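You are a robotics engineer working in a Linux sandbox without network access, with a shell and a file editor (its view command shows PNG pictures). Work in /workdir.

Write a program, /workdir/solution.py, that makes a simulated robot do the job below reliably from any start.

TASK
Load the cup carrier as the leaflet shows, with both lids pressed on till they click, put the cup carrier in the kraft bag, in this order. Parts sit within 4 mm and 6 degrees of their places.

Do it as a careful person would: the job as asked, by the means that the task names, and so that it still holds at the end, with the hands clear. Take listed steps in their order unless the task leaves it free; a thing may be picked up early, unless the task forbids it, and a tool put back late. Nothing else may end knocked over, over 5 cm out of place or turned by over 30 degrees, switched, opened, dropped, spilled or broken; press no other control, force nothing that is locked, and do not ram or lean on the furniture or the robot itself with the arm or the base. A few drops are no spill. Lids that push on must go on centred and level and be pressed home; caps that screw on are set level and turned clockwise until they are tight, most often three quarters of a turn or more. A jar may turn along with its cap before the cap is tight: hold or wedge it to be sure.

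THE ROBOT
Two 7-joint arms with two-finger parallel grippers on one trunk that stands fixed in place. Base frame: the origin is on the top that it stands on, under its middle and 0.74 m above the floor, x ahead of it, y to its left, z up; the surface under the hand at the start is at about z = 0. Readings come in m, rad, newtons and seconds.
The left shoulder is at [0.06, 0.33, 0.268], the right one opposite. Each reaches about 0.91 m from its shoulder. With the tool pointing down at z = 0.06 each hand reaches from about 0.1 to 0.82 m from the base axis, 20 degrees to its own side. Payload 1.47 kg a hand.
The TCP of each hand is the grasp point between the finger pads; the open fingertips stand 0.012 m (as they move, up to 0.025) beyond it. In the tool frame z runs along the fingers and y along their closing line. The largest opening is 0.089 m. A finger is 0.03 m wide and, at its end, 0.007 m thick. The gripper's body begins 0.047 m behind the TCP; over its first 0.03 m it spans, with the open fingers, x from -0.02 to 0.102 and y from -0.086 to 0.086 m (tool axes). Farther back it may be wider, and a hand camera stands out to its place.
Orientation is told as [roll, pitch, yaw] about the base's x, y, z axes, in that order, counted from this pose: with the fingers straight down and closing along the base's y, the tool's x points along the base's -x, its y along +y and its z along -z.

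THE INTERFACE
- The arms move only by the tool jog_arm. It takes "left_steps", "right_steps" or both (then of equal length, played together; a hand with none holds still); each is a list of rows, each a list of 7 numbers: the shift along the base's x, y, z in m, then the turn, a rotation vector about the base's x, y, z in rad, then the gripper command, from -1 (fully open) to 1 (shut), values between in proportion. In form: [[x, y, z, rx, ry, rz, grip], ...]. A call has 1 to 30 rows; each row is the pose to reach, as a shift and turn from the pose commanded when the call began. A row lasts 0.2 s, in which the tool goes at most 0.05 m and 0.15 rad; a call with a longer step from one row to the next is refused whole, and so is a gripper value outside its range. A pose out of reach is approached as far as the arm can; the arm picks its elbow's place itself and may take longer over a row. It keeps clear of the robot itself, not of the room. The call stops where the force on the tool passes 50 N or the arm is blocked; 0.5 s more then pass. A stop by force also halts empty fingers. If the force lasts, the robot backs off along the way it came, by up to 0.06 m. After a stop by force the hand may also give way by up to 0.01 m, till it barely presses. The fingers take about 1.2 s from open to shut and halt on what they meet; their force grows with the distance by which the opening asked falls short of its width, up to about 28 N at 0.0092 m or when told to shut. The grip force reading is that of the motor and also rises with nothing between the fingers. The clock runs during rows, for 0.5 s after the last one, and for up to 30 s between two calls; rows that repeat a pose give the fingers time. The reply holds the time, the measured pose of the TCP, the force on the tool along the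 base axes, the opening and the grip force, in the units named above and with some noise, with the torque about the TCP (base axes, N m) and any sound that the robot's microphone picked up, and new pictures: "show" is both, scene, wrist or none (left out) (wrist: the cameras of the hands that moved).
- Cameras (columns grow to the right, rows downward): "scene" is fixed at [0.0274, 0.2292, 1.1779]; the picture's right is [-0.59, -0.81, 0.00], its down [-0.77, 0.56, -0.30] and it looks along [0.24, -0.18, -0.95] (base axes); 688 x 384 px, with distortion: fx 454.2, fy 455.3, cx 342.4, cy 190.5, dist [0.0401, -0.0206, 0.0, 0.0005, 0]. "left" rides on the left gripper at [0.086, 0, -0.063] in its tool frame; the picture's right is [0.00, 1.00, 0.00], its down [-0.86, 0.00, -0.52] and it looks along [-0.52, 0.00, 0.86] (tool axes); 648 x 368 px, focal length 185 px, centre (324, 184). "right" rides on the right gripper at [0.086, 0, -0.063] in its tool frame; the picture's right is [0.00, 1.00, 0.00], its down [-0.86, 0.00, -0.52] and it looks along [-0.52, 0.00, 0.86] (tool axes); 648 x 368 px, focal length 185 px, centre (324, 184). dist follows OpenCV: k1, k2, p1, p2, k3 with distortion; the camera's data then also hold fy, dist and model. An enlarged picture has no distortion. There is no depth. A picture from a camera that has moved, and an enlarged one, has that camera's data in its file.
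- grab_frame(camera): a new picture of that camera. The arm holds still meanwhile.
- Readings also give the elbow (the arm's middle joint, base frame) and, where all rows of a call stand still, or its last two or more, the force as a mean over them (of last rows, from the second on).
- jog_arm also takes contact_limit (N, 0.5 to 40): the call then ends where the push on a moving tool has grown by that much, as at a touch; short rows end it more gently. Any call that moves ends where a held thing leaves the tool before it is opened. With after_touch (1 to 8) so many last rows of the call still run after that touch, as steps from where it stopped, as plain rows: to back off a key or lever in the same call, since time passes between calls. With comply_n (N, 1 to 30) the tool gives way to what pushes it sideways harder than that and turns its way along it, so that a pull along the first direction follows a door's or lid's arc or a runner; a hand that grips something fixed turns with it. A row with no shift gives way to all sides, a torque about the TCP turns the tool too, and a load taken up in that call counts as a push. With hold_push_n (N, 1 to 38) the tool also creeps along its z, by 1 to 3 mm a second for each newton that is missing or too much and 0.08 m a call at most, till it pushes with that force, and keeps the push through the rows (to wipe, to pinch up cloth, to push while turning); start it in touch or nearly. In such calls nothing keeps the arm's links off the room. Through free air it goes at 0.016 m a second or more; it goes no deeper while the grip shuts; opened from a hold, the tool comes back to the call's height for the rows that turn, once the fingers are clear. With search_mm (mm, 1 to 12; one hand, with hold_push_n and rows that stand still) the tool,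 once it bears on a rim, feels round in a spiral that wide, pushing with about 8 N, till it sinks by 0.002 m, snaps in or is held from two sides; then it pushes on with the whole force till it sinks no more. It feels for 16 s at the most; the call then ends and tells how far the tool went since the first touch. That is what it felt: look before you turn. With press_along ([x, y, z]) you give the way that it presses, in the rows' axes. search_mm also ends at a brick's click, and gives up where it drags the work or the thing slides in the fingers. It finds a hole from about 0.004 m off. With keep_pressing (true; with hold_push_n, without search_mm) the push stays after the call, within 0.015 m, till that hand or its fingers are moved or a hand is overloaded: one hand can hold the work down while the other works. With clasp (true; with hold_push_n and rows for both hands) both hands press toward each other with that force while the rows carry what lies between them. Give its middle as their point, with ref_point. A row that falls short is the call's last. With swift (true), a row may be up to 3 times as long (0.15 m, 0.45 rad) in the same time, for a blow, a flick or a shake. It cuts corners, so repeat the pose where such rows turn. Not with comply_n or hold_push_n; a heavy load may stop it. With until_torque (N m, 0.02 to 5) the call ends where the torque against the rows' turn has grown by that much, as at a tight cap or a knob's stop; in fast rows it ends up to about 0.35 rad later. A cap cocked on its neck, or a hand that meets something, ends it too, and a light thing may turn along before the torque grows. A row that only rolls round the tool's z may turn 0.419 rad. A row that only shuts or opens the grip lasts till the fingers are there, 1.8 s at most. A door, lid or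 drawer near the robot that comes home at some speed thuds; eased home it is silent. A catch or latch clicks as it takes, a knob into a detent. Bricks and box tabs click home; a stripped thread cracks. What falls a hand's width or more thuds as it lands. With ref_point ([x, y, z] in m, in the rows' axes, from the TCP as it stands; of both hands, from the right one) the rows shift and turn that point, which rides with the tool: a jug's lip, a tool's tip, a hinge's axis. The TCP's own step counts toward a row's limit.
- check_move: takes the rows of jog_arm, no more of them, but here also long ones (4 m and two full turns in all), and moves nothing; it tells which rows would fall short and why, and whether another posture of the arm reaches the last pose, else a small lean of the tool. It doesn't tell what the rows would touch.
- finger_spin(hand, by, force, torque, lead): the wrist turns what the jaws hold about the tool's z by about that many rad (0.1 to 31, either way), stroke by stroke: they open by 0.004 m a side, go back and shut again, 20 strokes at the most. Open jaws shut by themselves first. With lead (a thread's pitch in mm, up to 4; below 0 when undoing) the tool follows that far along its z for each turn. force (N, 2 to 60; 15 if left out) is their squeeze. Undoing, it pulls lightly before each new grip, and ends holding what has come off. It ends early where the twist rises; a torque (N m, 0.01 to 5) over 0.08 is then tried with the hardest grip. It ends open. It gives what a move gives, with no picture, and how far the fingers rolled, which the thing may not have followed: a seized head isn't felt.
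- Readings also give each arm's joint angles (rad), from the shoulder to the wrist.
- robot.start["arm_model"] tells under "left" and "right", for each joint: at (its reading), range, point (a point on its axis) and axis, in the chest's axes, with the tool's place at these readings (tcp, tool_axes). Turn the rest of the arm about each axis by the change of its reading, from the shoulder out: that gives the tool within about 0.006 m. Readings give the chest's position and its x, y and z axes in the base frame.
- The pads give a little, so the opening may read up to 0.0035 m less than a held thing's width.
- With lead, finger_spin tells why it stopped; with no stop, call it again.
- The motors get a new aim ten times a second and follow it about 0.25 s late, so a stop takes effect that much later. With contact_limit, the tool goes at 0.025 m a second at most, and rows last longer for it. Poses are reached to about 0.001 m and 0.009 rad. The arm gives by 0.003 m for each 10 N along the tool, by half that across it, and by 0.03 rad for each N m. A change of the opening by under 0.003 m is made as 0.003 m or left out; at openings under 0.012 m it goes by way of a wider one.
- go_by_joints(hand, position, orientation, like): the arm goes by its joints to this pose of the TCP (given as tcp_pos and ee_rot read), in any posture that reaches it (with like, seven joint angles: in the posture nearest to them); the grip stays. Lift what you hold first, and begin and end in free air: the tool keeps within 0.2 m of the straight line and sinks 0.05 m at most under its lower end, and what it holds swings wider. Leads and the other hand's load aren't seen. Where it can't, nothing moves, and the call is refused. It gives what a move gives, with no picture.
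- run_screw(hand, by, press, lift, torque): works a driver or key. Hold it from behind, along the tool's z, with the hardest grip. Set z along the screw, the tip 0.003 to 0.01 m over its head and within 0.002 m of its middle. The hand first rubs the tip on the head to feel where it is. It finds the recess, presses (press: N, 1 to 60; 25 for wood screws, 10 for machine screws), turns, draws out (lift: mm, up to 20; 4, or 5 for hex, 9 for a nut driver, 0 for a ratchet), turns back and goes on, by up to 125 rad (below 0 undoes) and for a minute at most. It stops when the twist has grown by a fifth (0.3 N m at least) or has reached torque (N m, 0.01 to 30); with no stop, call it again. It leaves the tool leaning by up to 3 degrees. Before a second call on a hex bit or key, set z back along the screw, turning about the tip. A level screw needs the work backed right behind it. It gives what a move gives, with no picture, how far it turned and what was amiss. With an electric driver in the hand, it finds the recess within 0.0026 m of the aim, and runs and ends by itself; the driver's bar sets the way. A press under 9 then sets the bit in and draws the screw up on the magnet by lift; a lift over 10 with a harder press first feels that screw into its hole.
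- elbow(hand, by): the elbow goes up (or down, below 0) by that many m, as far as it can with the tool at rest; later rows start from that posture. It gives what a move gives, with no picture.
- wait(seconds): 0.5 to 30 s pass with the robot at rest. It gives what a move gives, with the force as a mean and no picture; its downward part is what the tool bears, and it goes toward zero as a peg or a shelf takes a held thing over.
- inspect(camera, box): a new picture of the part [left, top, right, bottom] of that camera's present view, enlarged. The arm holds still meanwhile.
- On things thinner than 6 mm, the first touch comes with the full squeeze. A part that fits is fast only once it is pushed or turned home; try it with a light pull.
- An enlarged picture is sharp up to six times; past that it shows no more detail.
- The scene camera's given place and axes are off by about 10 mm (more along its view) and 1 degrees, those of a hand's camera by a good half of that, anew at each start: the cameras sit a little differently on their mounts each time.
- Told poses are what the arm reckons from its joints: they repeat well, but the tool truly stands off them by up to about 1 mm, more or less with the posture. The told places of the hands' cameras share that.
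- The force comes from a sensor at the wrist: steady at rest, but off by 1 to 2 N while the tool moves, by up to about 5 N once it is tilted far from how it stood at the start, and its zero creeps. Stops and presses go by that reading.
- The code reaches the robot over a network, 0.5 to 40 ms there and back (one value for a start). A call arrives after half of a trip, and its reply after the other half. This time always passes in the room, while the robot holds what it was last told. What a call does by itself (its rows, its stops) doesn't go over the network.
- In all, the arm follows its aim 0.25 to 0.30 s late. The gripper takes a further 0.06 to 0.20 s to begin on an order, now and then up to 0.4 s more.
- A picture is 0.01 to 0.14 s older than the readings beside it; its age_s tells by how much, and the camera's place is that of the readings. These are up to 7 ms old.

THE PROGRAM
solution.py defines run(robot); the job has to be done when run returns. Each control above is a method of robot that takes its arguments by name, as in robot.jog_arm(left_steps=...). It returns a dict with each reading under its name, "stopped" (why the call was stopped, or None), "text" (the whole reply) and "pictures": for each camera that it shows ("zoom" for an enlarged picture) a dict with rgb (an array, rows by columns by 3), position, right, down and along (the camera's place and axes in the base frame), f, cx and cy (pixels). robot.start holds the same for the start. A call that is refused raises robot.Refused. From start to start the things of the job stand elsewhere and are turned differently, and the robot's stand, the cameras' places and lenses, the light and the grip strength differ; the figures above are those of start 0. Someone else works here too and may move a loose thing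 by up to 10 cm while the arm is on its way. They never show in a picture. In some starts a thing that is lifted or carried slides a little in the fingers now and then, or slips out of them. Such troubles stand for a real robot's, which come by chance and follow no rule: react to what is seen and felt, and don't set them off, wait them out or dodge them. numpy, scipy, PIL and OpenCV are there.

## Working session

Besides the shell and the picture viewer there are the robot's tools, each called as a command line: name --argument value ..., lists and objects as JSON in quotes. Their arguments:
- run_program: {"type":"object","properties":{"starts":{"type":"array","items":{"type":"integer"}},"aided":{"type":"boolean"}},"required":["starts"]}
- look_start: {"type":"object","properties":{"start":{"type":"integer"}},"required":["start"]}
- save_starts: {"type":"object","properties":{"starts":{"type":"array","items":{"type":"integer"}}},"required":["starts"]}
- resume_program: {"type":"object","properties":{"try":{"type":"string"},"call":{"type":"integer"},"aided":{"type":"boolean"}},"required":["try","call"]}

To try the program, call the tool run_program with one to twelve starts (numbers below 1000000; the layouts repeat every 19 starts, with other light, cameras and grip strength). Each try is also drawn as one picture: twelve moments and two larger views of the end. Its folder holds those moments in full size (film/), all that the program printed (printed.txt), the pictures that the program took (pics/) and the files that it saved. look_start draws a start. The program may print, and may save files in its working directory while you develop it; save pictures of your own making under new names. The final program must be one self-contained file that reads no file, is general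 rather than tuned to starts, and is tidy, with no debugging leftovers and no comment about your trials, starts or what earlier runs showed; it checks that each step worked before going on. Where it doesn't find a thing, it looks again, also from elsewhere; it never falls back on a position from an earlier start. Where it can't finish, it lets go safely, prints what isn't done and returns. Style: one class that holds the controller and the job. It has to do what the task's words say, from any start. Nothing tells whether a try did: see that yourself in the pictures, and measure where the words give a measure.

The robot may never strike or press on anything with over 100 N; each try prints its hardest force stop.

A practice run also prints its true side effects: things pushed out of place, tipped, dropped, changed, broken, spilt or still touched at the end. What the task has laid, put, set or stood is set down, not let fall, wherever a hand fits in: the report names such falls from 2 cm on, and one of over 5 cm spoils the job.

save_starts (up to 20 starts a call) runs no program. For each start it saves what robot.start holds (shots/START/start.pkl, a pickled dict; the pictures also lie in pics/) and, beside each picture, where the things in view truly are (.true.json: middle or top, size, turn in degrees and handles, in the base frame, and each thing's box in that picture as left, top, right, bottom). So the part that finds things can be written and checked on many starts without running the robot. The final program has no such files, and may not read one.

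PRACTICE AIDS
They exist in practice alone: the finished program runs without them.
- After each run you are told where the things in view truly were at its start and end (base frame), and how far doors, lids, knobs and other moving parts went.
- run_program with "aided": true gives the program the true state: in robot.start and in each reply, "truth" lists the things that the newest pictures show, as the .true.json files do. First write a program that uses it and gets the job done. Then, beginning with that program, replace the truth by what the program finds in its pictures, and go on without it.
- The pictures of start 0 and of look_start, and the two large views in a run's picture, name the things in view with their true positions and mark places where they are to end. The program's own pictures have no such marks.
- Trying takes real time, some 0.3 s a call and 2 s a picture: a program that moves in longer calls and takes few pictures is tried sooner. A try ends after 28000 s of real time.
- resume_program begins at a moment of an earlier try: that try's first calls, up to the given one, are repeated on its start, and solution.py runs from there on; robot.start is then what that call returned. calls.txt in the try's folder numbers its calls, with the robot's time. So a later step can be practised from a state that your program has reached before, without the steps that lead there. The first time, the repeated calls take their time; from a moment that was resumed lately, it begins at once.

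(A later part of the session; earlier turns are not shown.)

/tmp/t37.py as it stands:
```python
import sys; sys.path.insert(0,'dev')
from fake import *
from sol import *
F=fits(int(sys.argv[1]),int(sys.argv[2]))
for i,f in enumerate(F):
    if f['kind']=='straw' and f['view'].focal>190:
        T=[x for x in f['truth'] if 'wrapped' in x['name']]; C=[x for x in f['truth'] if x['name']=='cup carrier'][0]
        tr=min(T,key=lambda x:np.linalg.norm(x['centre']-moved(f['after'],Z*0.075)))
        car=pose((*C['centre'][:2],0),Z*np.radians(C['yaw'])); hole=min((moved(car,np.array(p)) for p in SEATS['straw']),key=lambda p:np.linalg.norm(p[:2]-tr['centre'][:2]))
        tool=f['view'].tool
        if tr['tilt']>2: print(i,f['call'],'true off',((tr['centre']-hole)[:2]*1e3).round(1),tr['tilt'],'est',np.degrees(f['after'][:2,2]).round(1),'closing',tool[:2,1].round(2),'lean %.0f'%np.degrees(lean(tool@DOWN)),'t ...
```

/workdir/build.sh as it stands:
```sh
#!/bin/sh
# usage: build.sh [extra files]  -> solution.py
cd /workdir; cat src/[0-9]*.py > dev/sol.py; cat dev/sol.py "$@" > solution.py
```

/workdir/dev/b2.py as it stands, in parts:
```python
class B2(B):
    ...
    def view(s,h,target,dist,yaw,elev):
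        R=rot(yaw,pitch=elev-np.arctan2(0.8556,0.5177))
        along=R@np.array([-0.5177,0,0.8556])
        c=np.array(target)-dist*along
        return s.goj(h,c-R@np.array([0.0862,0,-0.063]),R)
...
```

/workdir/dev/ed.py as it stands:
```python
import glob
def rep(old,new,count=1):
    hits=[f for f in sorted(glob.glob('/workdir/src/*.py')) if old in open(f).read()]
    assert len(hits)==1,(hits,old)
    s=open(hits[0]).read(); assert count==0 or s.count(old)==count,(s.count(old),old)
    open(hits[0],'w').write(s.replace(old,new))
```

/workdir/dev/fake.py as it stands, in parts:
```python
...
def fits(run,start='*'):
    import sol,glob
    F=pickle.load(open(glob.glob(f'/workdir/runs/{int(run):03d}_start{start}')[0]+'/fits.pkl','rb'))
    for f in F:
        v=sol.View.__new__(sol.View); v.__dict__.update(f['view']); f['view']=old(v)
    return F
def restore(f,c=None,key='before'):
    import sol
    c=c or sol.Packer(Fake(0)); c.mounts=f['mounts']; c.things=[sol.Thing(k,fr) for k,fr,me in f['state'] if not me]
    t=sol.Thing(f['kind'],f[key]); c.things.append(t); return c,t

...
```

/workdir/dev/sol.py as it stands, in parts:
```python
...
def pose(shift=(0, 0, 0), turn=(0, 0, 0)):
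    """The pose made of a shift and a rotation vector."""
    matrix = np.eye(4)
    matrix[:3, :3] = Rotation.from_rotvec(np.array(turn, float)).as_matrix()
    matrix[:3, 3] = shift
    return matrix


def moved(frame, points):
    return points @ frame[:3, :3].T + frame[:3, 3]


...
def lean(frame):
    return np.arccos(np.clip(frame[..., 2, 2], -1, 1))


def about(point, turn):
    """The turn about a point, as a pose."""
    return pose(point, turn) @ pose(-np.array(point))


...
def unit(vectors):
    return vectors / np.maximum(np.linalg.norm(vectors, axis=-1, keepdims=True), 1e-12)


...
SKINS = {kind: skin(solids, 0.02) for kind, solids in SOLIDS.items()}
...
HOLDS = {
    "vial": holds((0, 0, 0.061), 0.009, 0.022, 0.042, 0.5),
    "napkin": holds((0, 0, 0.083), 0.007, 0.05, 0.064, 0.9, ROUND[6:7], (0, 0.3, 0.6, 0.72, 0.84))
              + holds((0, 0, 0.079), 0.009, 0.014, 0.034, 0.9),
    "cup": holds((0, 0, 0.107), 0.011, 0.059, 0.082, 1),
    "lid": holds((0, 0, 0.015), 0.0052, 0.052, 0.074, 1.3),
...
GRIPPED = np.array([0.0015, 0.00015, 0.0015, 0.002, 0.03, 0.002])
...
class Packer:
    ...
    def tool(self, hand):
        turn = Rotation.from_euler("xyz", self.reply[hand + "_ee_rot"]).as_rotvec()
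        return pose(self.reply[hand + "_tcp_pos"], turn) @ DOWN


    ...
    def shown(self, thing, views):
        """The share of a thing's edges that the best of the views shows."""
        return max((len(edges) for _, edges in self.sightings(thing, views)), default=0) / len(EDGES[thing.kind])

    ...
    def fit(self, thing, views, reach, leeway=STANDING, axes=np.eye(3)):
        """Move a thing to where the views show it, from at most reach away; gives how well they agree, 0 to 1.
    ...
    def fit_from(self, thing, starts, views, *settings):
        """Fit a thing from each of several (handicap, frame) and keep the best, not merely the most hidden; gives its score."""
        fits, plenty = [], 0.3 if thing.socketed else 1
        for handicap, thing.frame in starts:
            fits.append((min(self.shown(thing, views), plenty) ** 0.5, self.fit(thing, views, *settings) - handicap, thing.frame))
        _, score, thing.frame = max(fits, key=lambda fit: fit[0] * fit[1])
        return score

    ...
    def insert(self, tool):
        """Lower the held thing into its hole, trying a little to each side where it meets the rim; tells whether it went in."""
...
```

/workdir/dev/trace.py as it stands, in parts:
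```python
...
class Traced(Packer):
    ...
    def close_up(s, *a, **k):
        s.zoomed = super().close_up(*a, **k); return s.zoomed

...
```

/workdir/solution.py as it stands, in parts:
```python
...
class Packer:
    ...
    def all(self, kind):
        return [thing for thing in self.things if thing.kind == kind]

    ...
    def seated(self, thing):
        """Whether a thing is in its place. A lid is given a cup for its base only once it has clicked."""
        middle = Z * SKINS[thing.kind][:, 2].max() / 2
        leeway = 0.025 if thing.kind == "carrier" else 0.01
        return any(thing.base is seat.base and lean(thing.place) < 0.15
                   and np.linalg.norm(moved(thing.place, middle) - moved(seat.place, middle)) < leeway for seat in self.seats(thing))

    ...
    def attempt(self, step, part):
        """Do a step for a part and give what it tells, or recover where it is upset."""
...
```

```bash
cd /workdir && awk '$1>=405' runs/073_start169/trace.txt | cut -c1-210; echo; awk '$1>=335 && $1<=390' runs/073_start166/trace.txt | cut -c1-210; for s in 158 159 160 161 162 163 164 165 166 167 168 169; do echo $s $(grep STRAIGHTEN runs/073_start$s/trace.txt | awk '{printf "%s%s ", substr($4,1,1), $5}'); done
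```

```text
 405   563    fit#141 multi straw q 0.85 err [ 0.3 -0.4  0.3] tilt 0.7/0
 405   563   done [-81.3  35.5  12.3] lean 0.7
 405   563   snap#11 straighten
 410   571    fit#144 multi straw q 0.82 err [-0.9  0.1 -0.2] tilt 1.1/0
 410   571 STRAIGHTEN True 5 calls
 410   571   snap#12 straighten
 415   578    fit#147 multi straw q 0.83 err [-0.2  0.1  0.3] tilt 0.7/0
 415   578 STRAIGHTEN True 5 calls
 415   578   snap#13 advance carrier
 415   578 TAKE carrier right lean 17 margins 0.43 0.90 [ 200.7 -159.8    0. ] -> bag
 420   585    fit#149 zoom carrier q 0.50 n 86 d [0.  0.1 0. ] [-0.  -0.   0.5] err [-0.1 -0.6 -0.5] tilt 0.0/0
 424   588    fit#152 zoom carrier q 0.62 n 105 d [-0.  -0.   0.1] [-0. -0. -0.] err [-0.2 -0.9 -0.4] tilt 0.0/0
 428   600    jog_arm stopped in row 14 (right hand): the held thing left the tool; the commanded pose is now the measured one [] [ 212.  -147.7  260.3] [-0.3, -1.0, -0.5] 0.0
 428   600   MISSING ['carrier']
 429   601 FIND AGAIN carrier
 449   617   found True [ 1.6  3.  -0. ] err [-0.6 -0.8 -0.5] tilt 0.0/0 [([0.203, -0.156, 0.089], 0)]
 450   621   snap#14 advance carrier
 450   621 TAKE carrier right lean 17 margins 0.48 0.90 [ 202.4 -156.8    0. ] -> bag
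 455   630    fit#154 zoom carrier q 0.56 n 87 d [-0.2 -0.1  1.2] [ 0.  -0.  -0.2] err [-1.4 -1.4  0.7] tilt 0.0/0
 459   634    fit#157 zoom carrier q 0.71 n 98 d [ 0.1  0.1 -0.4] [-0.  -0.   0.1] err [-0.8 -0.4 -0.9] tilt 0.0/0
 463   645    jog_arm stopped in row 10 (right hand): the held thing left the tool; the commanded pose is now the measured one [] [ 214.1 -145.4  220.3] [-0.2, -0.7, -0.2] 0.0
 463   645   MISSING ['carrier']
 464   646 FIND AGAIN carrier
 484   662   snap#15 search carrier
 484   662   search 0.00 False 0s
 484   662   found True [1.2 0.6 0. ] err [-0.8 -0.9 -0.5] tilt 0.0/0 [([0.204, -0.155, 0.089], 0)]
 485   667   snap#16 advance carrier
 485   667 TAKE carrier right lean 17 margins 0.50 0.90 [ 203.2 -155.9    0. ] -> bag
 490   677    fit#159 zoom carrier q 0.62 n 88 d [-0.2  0.2  1.4] [ 0.   0.  -0.1] err [-1.2 -2.1  0.9] tilt 0.0/0
 494   680    fit#162 zoom carrier q 0.60 n 101 d [ 0.  -0.1  0.2] [-0. -0.  0.] err [-0.5 -1.5 -0.3] tilt 0.0/0
 498   695 PUT carrier bag width 0.0060
 507   733    fit#163 HELD carrier q 0.66 d [-0.3  0.1 -0.6] [ 0.  -0.4 -0.1] err [ 0.6 -0.3  1. ] tilt 0.1/0
 509   745    jog_arm stopped in row 30 (right hand): the force on the tool changed by as much as was asked; the commanded pose now  [] [ 250.4 -510.3  175.8] [0.2, -0.8, -6.0] 0.006
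 514   750    fit#165 zoom carrier q 0.52 n 90 d [ 1.8 -0.  -0.7] [-0.   0.  -0.1] err [ 1.8 -0.4 -0.2] tilt 0.0/0
 514   750   done [13.9 -0.   1. ] lean 0.0
 514   750   snap#17 straighten
 519   757    fit#167 multi straw q 0.73 err [ 0.3 -0.7  1.1] tilt 0.2/0
 519   757 STRAIGHTEN True 5 calls
 519   757   snap#18 straighten
 524   764    fit#169 multi straw q 0.85 err [-0.8  0.8  1.1] tilt 0.6/0
 524   764 STRAIGHTEN True 5 calls

 335   455    fit#113 HELD straw q 0.63 d [-0.6  0.2 -0.3] [-0.1  0.1 -0. ] err [-0.1  0.1 -0.4] tilt 0.2/0
 338   461    jog_arm stopped in row 10 (left hand): the force on the tool changed by as much as was asked; the commanded pose now l [] [153.5 -35.7 165.6] [0.2, 0.0, 0.6] 0.0097
 343   465    fit#115 multi straw q 0.62 err [0.  0.9 0.1] tilt 0.4/0
 343   465   done [-80.4  36.5  12.1] lean 0.4
 343   465   snap#9 straighten
 347   473    fit#117 wide carrier q 0.30 n 98 d [ 0.8 -0.7  0. ] [-0. -0.  0.] err [ 0.8  0.5 -0.5] tilt 0.0/0
 347   473 FIND AGAIN carrier
 372   506   found True [-0.3 -0.6 -0. ] err [-0.4  0.6 -0.5] tilt 0.0/0 [([0.148, -0.124, 0.089], 0)]
 373   511   snap#10 straighten
 378   519    fit#119 multi straw q 0.54 err [ 0.3  0.2 -0. ] tilt 0.2/0
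 378   519 STRAIGHTEN True 5 calls
 378   519   snap#11 straighten
 383   529    fit#121 multi straw q 0.90 err [0.4 0.7 0.4] tilt 0.8/0
 383   529 STRAIGHTEN True 5 calls
 383   529   snap#12 advance carrier
 383   529 TAKE carrier right lean 17 margins 1.00 0.90 [ 148.6 -123.2   -0. ] -> bag
 388   534    fit#123 zoom carrier q 0.72 n 111 d [ 0.1 -0.1  0.3] [ 0.   0.  -0.1] err [ 0.2  0.6 -0.2] tilt 0.0/0
158 T5 T5 T5 T5
159 T5 T5 F11 F11 T5 F5 F11 F5 F11 F11 T5
160 T5 T5 T5 T5
161 T5 T5 T5 T5
162 T5 T5 T5 T5
163 T5 T5 T5 T5
164 T5 T5 F11 F5 F11 T5 T5
165 T5 T5 F5 F11 T5 T5
166 T5 T5 T5 F11 T5
167 T5 T5 T5 T5
168 T5 T5 F11 T5 T5
169 T5 T5 T5 T5
```

```bash
cd /workdir && cat dev/show.py; python dev/show.py 73:160 46 49 55 61 62 63
```

```text
import sys; sys.path.insert(0,'dev')
from fake import *
run,start=sys.argv[1].split(':')
F=fits(run,start); ims=[]
import cv2
for i in map(int,sys.argv[2:]):
    c,t=restore(F[i],key='after'); v=F[i]['view']; im=overlay(c,v,[t],scale=min(1,648/max(v.size))); cv2.putText(im,'#%d %s %.2f f%d'%(i,t.kind,F[i]['q'],v.focal),(4,14),0,0.5,(0,255,255),1); ims.append(im)
sheet(ims,2)
```

View /tmp/o.png

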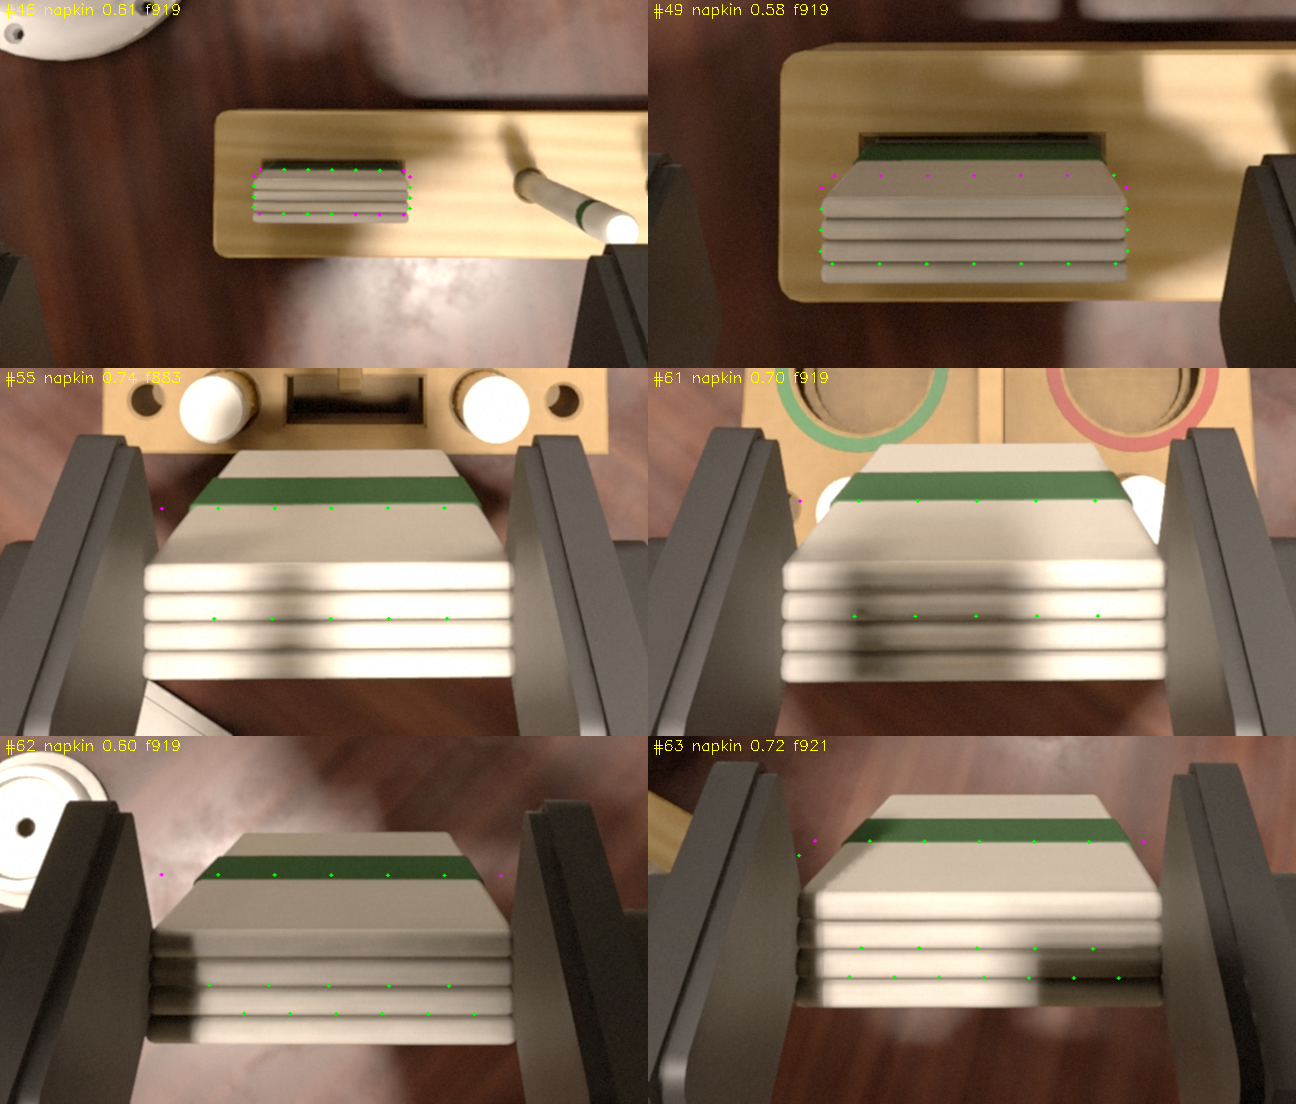

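```bash
cd /workdir && cat > /tmp/t40.py <<'E'
import sys,glob,time; sys.path.insert(0,'dev')
from fake import *
from sol import *
def err(t,f):
    T=[x for x in f['truth'] if x['name']=='napkin bundle']
    if not T: return None
    return (moved(t.frame,Z*0.045)-T[0]['centre'])*1e3, np.degrees(lean(t.frame)), T[0].get('tilt')
for d in sorted(sum([glob.glob(f'runs/{r}_start*') for r in sys.argv[1:]],[])):
    r,s=d[5:].split('_start')
    try: F=fits(r,s)
    except Exception: continue
    for i,f in enumerate(F):
        if f['kind']!='napkin' or f['view'].focal<190 or f['leeway'][1]<0.001: continue
        c,t=restore(f); out=[]; res=[]
        sock=f['leeway'][3]>0.01
        for offs in ((0,),(0,-0.0035,0.0035)):
            t.frame=f['before']; 
            class T2(Thing): socketed=sock
            t.__class__=T2
            q=c.fit_from(t,[(0.02*bool(o),f['before']@pose(Y*o)) for o in offs],[f['view']],f['reach'],f['leeway']); e=err(t,f)
            if e is None: break
            top=np.abs(e[0][:2]).max()+0.78*abs(e[1]-e[2])
            res.append(top); out.append('q %.2f %s %.1f/%s'%(q,e[0].round(1),e[1],e[2]))
        if res and (max(res)>2.5 or abs(res[0]-res[1])>0.5): print(r,s,i,'S' if sock else '-',' | '.join(out),'BETTER' if res[1]<res[0]-0.5 else 'WORSE' if res[1]>res[0]+0.5 else '',flush=True)
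E
export OMP_NUM_THREADS=1; python /tmp/t40.py 056 060 061 073
```

```text
056 130 61 S q 0.98 [ 0.2 -2.5 -0.4] 0.2/0 | q 0.98 [ 0.2 -2.5 -0.4] 0.2/0 
061 148 48 S q 0.86 [ 1.4 -2.3 -0.8] 0.3/0 | q 0.86 [ 1.4 -2.3 -0.8] 0.3/0 
073 160 46 S q 0.61 [ 0.3  2.8 -0.5] 0.1/0 | q 0.61 [ 0.3  2.8 -0.5] 0.1/0 
073 160 49 S q 0.58 [-0.3 -0.8 -1.2] 5.4/0 | q 0.65 [ 0.2  0.1 -1.2] 0.3/0 BETTER
073 160 66 - q 0.44 [-12.3  28.9  38.1] 0.0/90 | q 0.44 [-12.3  28.9  38.1] 0.0/90 
```

```bash
cd /workdir && cat > /tmp/t41.py <<'E'
import sys,glob,time; sys.path.insert(0,'dev')
from fake import *
from sol import *
F=fits(73,160)
def err(t,f):
    T=[x for x in f['truth'] if x['name']=='napkin bundle']
    return ((moved(t.frame,Z*0.045)-T[0]['centre'])*1e3).round(1), round(np.degrees(lean(t.frame)),1), T[0].get('tilt')
for i in (46,49):
    f=F[i]; c,t=restore(f); print(i,err(t,f))
    for o in (0,-0.0035,0.0035):
        t.frame=f['before']@pose(Y*o); sh=c.shown(t,[f['view']]); q=c.fit(t,[f['view']],f['reach'],f['leeway']); print('  ',o,'%.2f %.2f'%(sh,q),err(t,f))
for i in (55,61,62,63):
    f=F[i]; c,t=restore(f); v=f['view']; axes=v.tool[:3,:3]; before=f['before']; print(i,err(t,f))
    c.held=t; c.way=SimpleNamespace(tool=np.linalg.inv(before)@v.tool,gripped=f['gripped'],width=0.05,point=np.array((0,0,0.083)))
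    pinch=moved(before,c.way.point); R=[]
    for slide,turn,side in product((0,0.004,0.008,0.012),(0,-0.06,0.06,-0.14,0.14,-0.25,0.25),(0,-0.0035,0.0035)):
        t.frame=pose(-Z*slide+side*unit(np.cross(axes[:,1],Z)))@about(pinch,axes[:,1]*turn)@before; sh=c.shown(t,[v]); q=c.fit(t,[v],0.003,GRIPPED,axes)
        h=3*slide+0.15*abs(turn)+0.08*bool(slide or turn or side)
        R.append((round(sh**0.5*(q-h),3),round(sh,2),round(c.shown(t,[v]),2),round(q,2),slide,turn,side,err(t,f)))
    R.sort(key=lambda r:-r[0])
    for r in R[:3]+[r for r in R if r[6]==0][:2]: print('   ',r)
E
python /tmp/t41.py | sed 's/np.float64//g'
```

```text
46 (array([-1. ,  1.2, -0.4]), (0.2), 0)
   0 0.12 0.61 (array([ 0.3,  2.8, -0.5]), (0.1), 0)
   -0.0035 0.12 0.58 (array([ 0.2,  3.2, -0.6]), (0.2), 0)
   0.0035 0.12 0.54 (array([-0.5, -0. , -0.7]), (0.1), 0)
49 (array([ 0.8,  2.9, -0.5]), (0.1), 0)
   0 0.17 0.58 (array([-0.3, -0.8, -1.2]), (5.4), 0)
   -0.0035 0.16 0.30 (array([ 1.2,  5.8, -0.9]), (0.1), 0)
   0.0035 0.18 0.67 (array([ 0.2,  0.1, -1.2]), (0.3), 0)
55 (array([-0.5,  0.3, -1.4]), (5.4), 1)
    (0.421, 0.26, 0.24, 0.93, 0, 0.14, 0.0035, (array([-0.7,  0.1, -0.9]), (0.1), 1))
    (0.408, 0.26, 0.24, 0.92, 0.004, 0.14, 0.0035, (array([-0.5,  0.3, -2.1]), (0.0), 1))
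    (0.395, 0.22, 0.24, 0.92, 0, 0.06, 0.0035, (array([-0.6,  0.2, -1.2]), (0.1), 1))
    (0.242, 0.12, 0.08, 0.79, 0.008, 0, 0, (array([ 2.5,  2.5, -8.7]), (11.2), 1))
    (0.232, 0.22, 0.22, 0.6, 0.004, 0.06, 0, (array([-1.1, -0.1, -6. ]), (1.9), 1))
61 (array([ 1. ,  1.3, -8.8]), (0.1), 11)
    (0.314, 0.27, 0.24, 0.73, 0, 0.25, 0.0035, (array([-1. , -0.2, -4.2]), (11.6), 11))
    (0.232, 0.22, 0.24, 0.6, 0.004, 0.14, 0.0035, (array([ -1.5,  -0.5, -11.9]), (9.4), 11))
    (0.208, 0.17, 0.08, 0.6, 0, 0.14, 0, (array([-2.2, -1. , -8. ]), (4.4), 11))
    (0.208, 0.17, 0.08, 0.6, 0, 0.14, 0, (array([-2.2, -1. , -8. ]), (4.4), 11))
    (0.198, 0.08, 0.08, 0.72, 0, 0, 0, (array([ 0.6,  1. , -8.4]), (0.2), 11))
62 (array([-0.6,  0. , -2. ]), (0.2), 9)
    (0.272, 0.22, 0.23, 0.68, 0, 0.14, 0.0035, (array([-0.7,  0.1, -1.7]), (8.9), 9))
    (0.269, 0.23, 0.23, 0.68, 0.004, 0.14, 0.0035, (array([-0.6,  0. , -4.3]), (9.2), 9))
    (0.212, 0.26, 0.26, 0.56, 0.012, 0.14, 0.0035, (array([ -0.9,   0.3, -14. ]), (7.4), 9))
    (0.206, 0.14, 0.13, 0.68, 0.004, -0.25, 0, (array([ 7.6, -8.2, -5. ]), (14.8), 9))
    (0.18, 0.11, 0.09, 0.66, 0, -0.25, 0, (array([ 7.1, -7.7, -0.7]), (14.7), 9))
63 (array([ 2.8, -9.9, -7.6]), (0.1), 24)
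    (0.24, 0.27, 0.16, 0.58, 0.008, -0.06, -0.0035, (array([  2.5,  -8.5, -15.5]), (0.4), 24))
    (0.228, 0.16, 0.21, 0.68, 0.012, 0, -0.0035, (array([  2.4,  -8.4, -18.3]), (1.0), 24))
    (0.228, 0.26, 0.2, 0.57, 0.012, -0.06, -0.0035, (array([  2.4,  -8.2, -18.1]), (0.6), 24))
    (0.214, 0.1, 0.16, 0.76, 0.004, 0, 0, (array([  2.6,  -9.1, -12.1]), (0.3), 24))
    (0.209, 0.1, 0.11, 0.77, 0.004, 0.06, 0, (array([  1.9,  -6.5, -11.8]), (3.2), 24))
```

```bash
cd /workdir && cat > /tmp/t42.py <<'E'
import sys,glob,time; sys.path.insert(0,'dev')
from fake import *
from sol import *
NAMES = {'cup carrier': 'carrier', 'black tea cup': 'cup', 'green tea cup': 'cup', 'syrup vial': 'vial', 'paper-wrapped straw': 'straw','napkin bundle': 'napkin', 'sip lid': 'lid'}
MID = dict(carrier=0.0885, cup=0.0575, vial=0.035, straw=0.075, napkin=0.045, lid=0.01)
def err(t,f):
    m=moved(t.frame,Z*MID[t.kind]); T=[x for x in f['truth'] if NAMES.get(x['name'])==t.kind]
    if not T: return None
    x=min(T,key=lambda x:np.linalg.norm(m-x['centre']))
    return ((m-x['centre'])*1e3).round(1), round(np.degrees(lean(t.frame)),1), x.get('tilt')
n=0; tt=0
for d in sorted(sum([glob.glob(f'runs/{r}_start*') for r in sys.argv[1:]],[])):
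    r,s=d[5:].split('_start')
    try: F=fits(r,s)
    except Exception: continue
    for i,f in enumerate(F):
        if 'gripped' not in f: continue
        c,t=restore(f); v=f['view']; axes=v.tool[:3,:3]; before=f['before']
        point=HOLDS[t.kind][0].point
        c.held=t; c.way=SimpleNamespace(tool=np.linalg.inv(before)@v.tool,gripped=f['gripped'],width=0.05 if f['gripped']>0.03 else 0.014,point=point)
        if c.fit(t,[v],0.003,GRIPPED,axes)>0.7: continue
        pinch=moved(before,point); out=[]; res=[]; n+=1
        for sides in ((0,),(0,-0.0035,0.0035)):
            t0=time.time()
            starts=[(3*slide+0.15*abs(turn)+0.08*bool(slide or turn or side)+6*abs(side),pose(side*unit(np.cross(axes[:,1],Z))-Z*slide)@about(pinch,axes[:,1]*turn)@before) for slide,turn,side in product((0,0.004,0.008,0.012),(0,-0.06,0.06,-0.14,0.14,-0.25,0.25),sides)]
            q=c.fit_from(t,starts,[v],0.003,GRIPPED,axes); e=err(t,f)
            if e is None: break
            res.append(np.linalg.norm(e[0])+0.78*abs(e[1]-e[2])); out.append('q %.2f %s %.1f/%s'%(q,*e))
        tt+=time.time()-t0
        if res and (max(res)>4 or abs(res[0]-res[1])>0.5): print(r,s,i,t.kind,' | '.join(out),'BETTER' if res[1]<res[0]-0.5 else 'WORSE' if res[1]>res[0]+0.5 else '',flush=True)
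print(n,tt/n)
E
export OMP_NUM_THREADS=1; python /tmp/t42.py 056 060 > /tmp/a.txt & python /tmp/t42.py 061 073 > /tmp/b.txt; wait; cat /tmp/a.txt /tmp/b.txt
```

```text
056 133 136 carrier q 0.55 [ 0.6  0.2 -1.4] 1.0/0 | q 0.45 [ 2.4  0.  -0.7] 1.8/0 WORSE
060 134 157 carrier q 0.59 [ 0.3 -0.3  1.4] 0.3/0 | q 0.53 [ 2.4 -0.3  1.1] 1.8/0 WORSE
060 137 22 vial q 0.34 [-0.9 -0.2  1.2] 1.9/1 | q 0.34 [-3.8 -2.3  5.2] 3.5/1 WORSE
060 138 130 carrier q 0.38 [ 0.3 -0.2  3.4] 0.5/2 | q 0.38 [ 0.3 -0.2  3.4] 0.5/2 
060 143 129 carrier q 0.57 [ 1.3 -0.1  0.9] 0.1/0 | q 0.57 [ 3.1 -0.1  1. ] 1.2/0 WORSE
129 0.6966099277023197
061 146 151 carrier q 0.59 [ 1.  -0.8 -0.3] 0.1/0 | q 0.52 [ 2.6 -0.9 -0.3] 1.0/0 WORSE
061 149 166 carrier q 0.66 [ 0.  -0.4  0.3] 0.2/0 | q 0.62 [ 1.6 -0.4  0.4] 1.1/0 WORSE
073 160 55 napkin q 0.69 [ 2.5  2.5 -8.7] 11.2/1 | q 0.81 [-0.7  0.1 -0.9] 0.1/1 BETTER
073 160 62 napkin q 0.55 [ 7.6 -8.2 -5. ] 14.8/9 | q 0.56 [-0.7  0.1 -1.7] 8.9/9 BETTER
073 160 63 napkin q 0.67 [  2.6  -9.1 -12.1] 0.3/24 | q 0.44 [  2.5  -8.5 -15.5] 0.4/24 WORSE
073 161 136 carrier q 0.57 [ 0.8 -0.7 -1.2] 0.6/0 | q 0.56 [ 2.3 -1.  -0.7] 1.2/0 WORSE
073 163 146 carrier q 0.61 [ 0.4 -0.2  0.2] 0.8/1 | q 0.56 [ 2.2 -0.3  0.2] 1.9/1 WORSE
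073 164 135 carrier q 0.52 [0.6 0.4 0.9] 0.2/0 | q 0.48 [2.2 0.4 0.3] 1.4/0 WORSE
073 166 126 carrier q 0.58 [-0.7 -0.3  0.5] 0.0/0 | q 0.56 [ 0.9 -0.3  0.3] 1.1/0 WORSE
073 169 163 carrier q 0.69 [ 0.6 -0.3  1. ] 0.1/0 | q 0.60 [ 1.6 -0.4  1.2] 0.3/0 WORSE
138 0.6978306148363196
```

```bash
cd /workdir && python - <<'E'
import sys; sys.path.insert(0,'dev')
from ed import rep
rep('''# How freely a fit may shift''','''# The grooves between the napkins look like their edges, so a fit of them may be a layer off.
LAYERS = {"napkin": (0, -0.0035, 0.0035)}
# How freely a fit may shift''')
rep('''        starts = [(0, thing.frame)]
''','''        starts = [(6 * abs(aside), thing.frame @ pose(Y * aside)) for aside in LAYERS.get(thing.kind, [0])]
''')
rep('''        views, pinch, axes = [self.close_up(view, moved(before, SKINS[thing.kind]), 20)], moved(before, self.way.point), view.tool[:3, :3]
        starts = [(3 * slide + 0.15 * abs(turn) + 0.08 * bool(slide or turn), pose(-Z * slide) @ about(pinch, axes[:, 1] * turn) @ before)
                  for slide, turn in product((0, 0.004, 0.008, 0.012), (0, -0.06, 0.06, -0.14, 0.14, -0.25, 0.25))]
''','''        views = [self.close_up(view, moved(before, SKINS[thing.kind]), 20)]
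        pinch, axes = moved(before, self.way.point), view.tool[:3, :3]
        changes = product((0, 0.004, 0.008, 0.012), LAYERS.get(thing.kind, [0]), (0, -0.06, 0.06, -0.14, 0.14, -0.25, 0.25))
        starts = [(3 * slide + 6 * abs(aside) + 0.15 * abs(turn) + 0.08 * bool(slide or aside or turn),
                   pose(aside * np.cross(axes[:, 1], Z) - slide * Z) @ about(pinch, axes[:, 1] * turn) @ before)
                  for slide, aside, turn in changes]
''')
E
./build.sh dev/trace.py; python /tmp/t37.py 73 159; awk '$1>=375' runs/073_start159/trace.txt | cut -c1-200
```

```text
154 395 true off [5. 3.] 5 est [4.7 2.7] closing [0.86 0.5 ] lean 34 tool-hole [-1.4  4.2]
156 406 true off [6. 2.] 5 est [4.6 1. ] closing [0.86 0.5 ] lean 34 tool-hole [-1.6  3.9]
160 422 true off [ 4. -3.] 5 est [ 2.5 -3.4] closing [-0.25 -0.97] lean 17 tool-hole [-0.5  0.6]
162 427 true off [ 4. -3.] 5 est [ 3.1 -3.7] closing [-0.26  0.96] lean 17 tool-hole [-0.5  0.7]
164 438 true off [6. 1.] 4 est [4.3 0.1] closing [-0.5   0.86] lean 17 tool-hole [-0.5 -0.1]
166 443 true off [6. 1.] 4 est [ 3.7 -0.4] closing [1. 0.] lean 9 tool-hole [0.2 0.7]
168 454 true off [6. 1.] 4 est [ 3.4 -0.4] closing [ 1. -0.] lean 9 tool-hole [0.3 0.7]
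 376   531 PUT carrier bag width 0.0059
 383   555    fit#150 HELD carrier q 0.63 d [-0.  -0.2 -0.1] [-0.   0.1  0. ] err [0.7 0.2 0.8] tilt 0.2/0
 385   568    jog_arm stopped in row 30 (right hand): the force on the tool changed by as much as was asked; the commanded pose now  [] [ 251.4 -209.1  175. ] [0.3, 0.3, -5.9] 0.0059
 390   573    fit#152 zoom carrier q 0.59 n 97 d [ 0.5  1.  -2.8] [-0.  -0.   0.2] err [ 0.4  0.2 -2.3] tilt 0.0/0
 390   573   done [13.  1.  1.] lean 0.0
 390   573   snap#12 straighten
 395   581    fit#154 multi straw q 0.77 err [0.4 1.1 0.6] tilt 5.4/5
 401   592 STRAIGHTEN False 11 calls
 401   592   snap#13 straighten
 406   596    fit#156 multi straw q 0.77 err [-0.6  0.9  0.2] tilt 4.7/5
 412   606 STRAIGHTEN False 11 calls
 412   606   snap#14 straighten
 417   611    fit#158 multi straw q 0.85 err [0.3 1.3 0.8] tilt 0.2/0
 417   611 STRAIGHTEN True 5 calls
 417   611   snap#15 straighten
 422   617    fit#160 multi straw q 0.85 err [0.9 0.3 0.9] tilt 4.2/5
 422   617 STRAIGHTEN False 5 calls
 422   617   snap#16 straighten
 427   623    fit#162 multi straw q 0.84 err [1.3 0.7 1. ] tilt 4.8/5
 433   634 STRAIGHTEN False 11 calls
 433   634   snap#17 straighten
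 438   638    fit#164 multi straw q 0.69 err [0.5 0.6 0.8] tilt 4.3/4
 438   638 STRAIGHTEN False 5 calls
 438   638   snap#18 straighten
 443   648    fit#166 multi straw q 0.86 err [-0.   0.1  1. ] tilt 3.7/4
 449   658 STRAIGHTEN False 11 calls
 449   658   snap#19 straighten
 454   663    fit#168 multi straw q 0.84 err [0.  0.4 0.9] tilt 3.4/4
 460   673 STRAIGHTEN False 11 calls
 460   673   snap#20 straighten
 465   678    fit#170 multi straw q 0.89 err [-1.6 -1.4  1.1] tilt 0.0/0
 465   678 STRAIGHTEN True 5 calls
```

```bash
cd /workdir && python - <<'E'
import sys; sys.path.insert(0,'dev')
from ed import rep
rep('''        return all([any(self.attempt(self.straighten, straw) for _ in range(9) if self.seated(straw)) for straw in self.all("straw")])
''','''        upright = [any(self.attempt(self.straighten, straw) for _ in range(12) if self.seated(straw)) for straw in self.all("straw")]
        return all(upright)
''')
E
./build.sh; python -m pyflakes solution.py 2>&1 | head; python - <<'E'
import ast,re
s=open('/workdir/solution.py').read(); t=ast.parse(s)
names={n.name for n in ast.walk(t) if isinstance(n,ast.FunctionDef)}|{x.id for n in t.body if isinstance(n,ast.Assign) for g in n.targets for x in ast.walk(g) if isinstance(x,ast.Name)}|{a.asname or a.name for n in t.body if isinstance(n,(ast.Import,ast.ImportFrom)) for a in n.names}
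print('unused',[n for n in names if len(re.findall(r'\b'+n+r'\b',s))<2])
L=s.split('\n'); print(len(L),max(map(len,L)),sum(len(l)>140 for l in L),sum(len(l)>130 for l in L), sum(len(l)>120 for l in L))
print([l for l in L if 'print(' in l or 'open(' in l or 'truth' in l])
E
grep -n "#" solution.py | grep -v "# -----" | cut -c1-170
```

```text
python3.13: No module named pyflakes
unused ['run']
1741 154 19 49 117
['                    print("A straw was not seen to stand upright in its hole.")', '            print(f"Stopped, since {reason}. Not in place: {\', \'.join(left)}.")']
140:# Capsules of the left arm with all joints at zero, from its shoulder: (joints before it, from, to, radius).
207:# The near handle leans over the opening and the far one outward: a hand that gets under either hooks it.
210:# Eased upright by the carrier, the near handle is stiff from above.
213:# Until the wall has been seen, the arms stay inside the nearest places where it could stand.
224:# The lengths of the things that look the same from both ends.
273:# The leaflet: the order of the parts and their seats in the carrier, the red cup's first.
279:# The point of a straw about which it tips in its hole.
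282:# The carrier comes down between the bag's handles and eases the near one aside, its straws turned away from it.
285:# Where a lid that has landed upside down passes from hand to hand, and a posture near that of either arm there.
294:# An edge point has a place, a tangent, a direction in which its mix of colours (tone) rises, a
295:# direction from which it can be seen (none for the flank of a round body) and a weight for the
296:# opposite contrast, which an outline can have. Round things are drawn with their x toward the eye.
363:# The first list of each kind holds the edges that the search looks for, the second those that only sharpen the fit.
420:# How a thing that has fallen may have come to rest, other than standing on the table: (flat, propped up).
430:# The grooves between the napkins look like their edges, so a fit of them may be a layer off.
432:# How freely a fit may shift a thing along x, y and z and turn it about them; in the fingers, those of the tool.
810:        # A thin thing could pass between the points of the hand, so its own points are tried as well.
829:        # The fingers come as close to what a lying thing rests on as the thing's own underside.
1223:            # A thing that is propped up may have one end in a hole.
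1345:            # The close-up shows too little of it, and earlier ones were finer than the whole view.
1349:            # Its height is known, so a seeming change of height is the camera's error along the line of sight.
1474:            # Its weight is taken up slowly, or it would swing and tip the straws.
```

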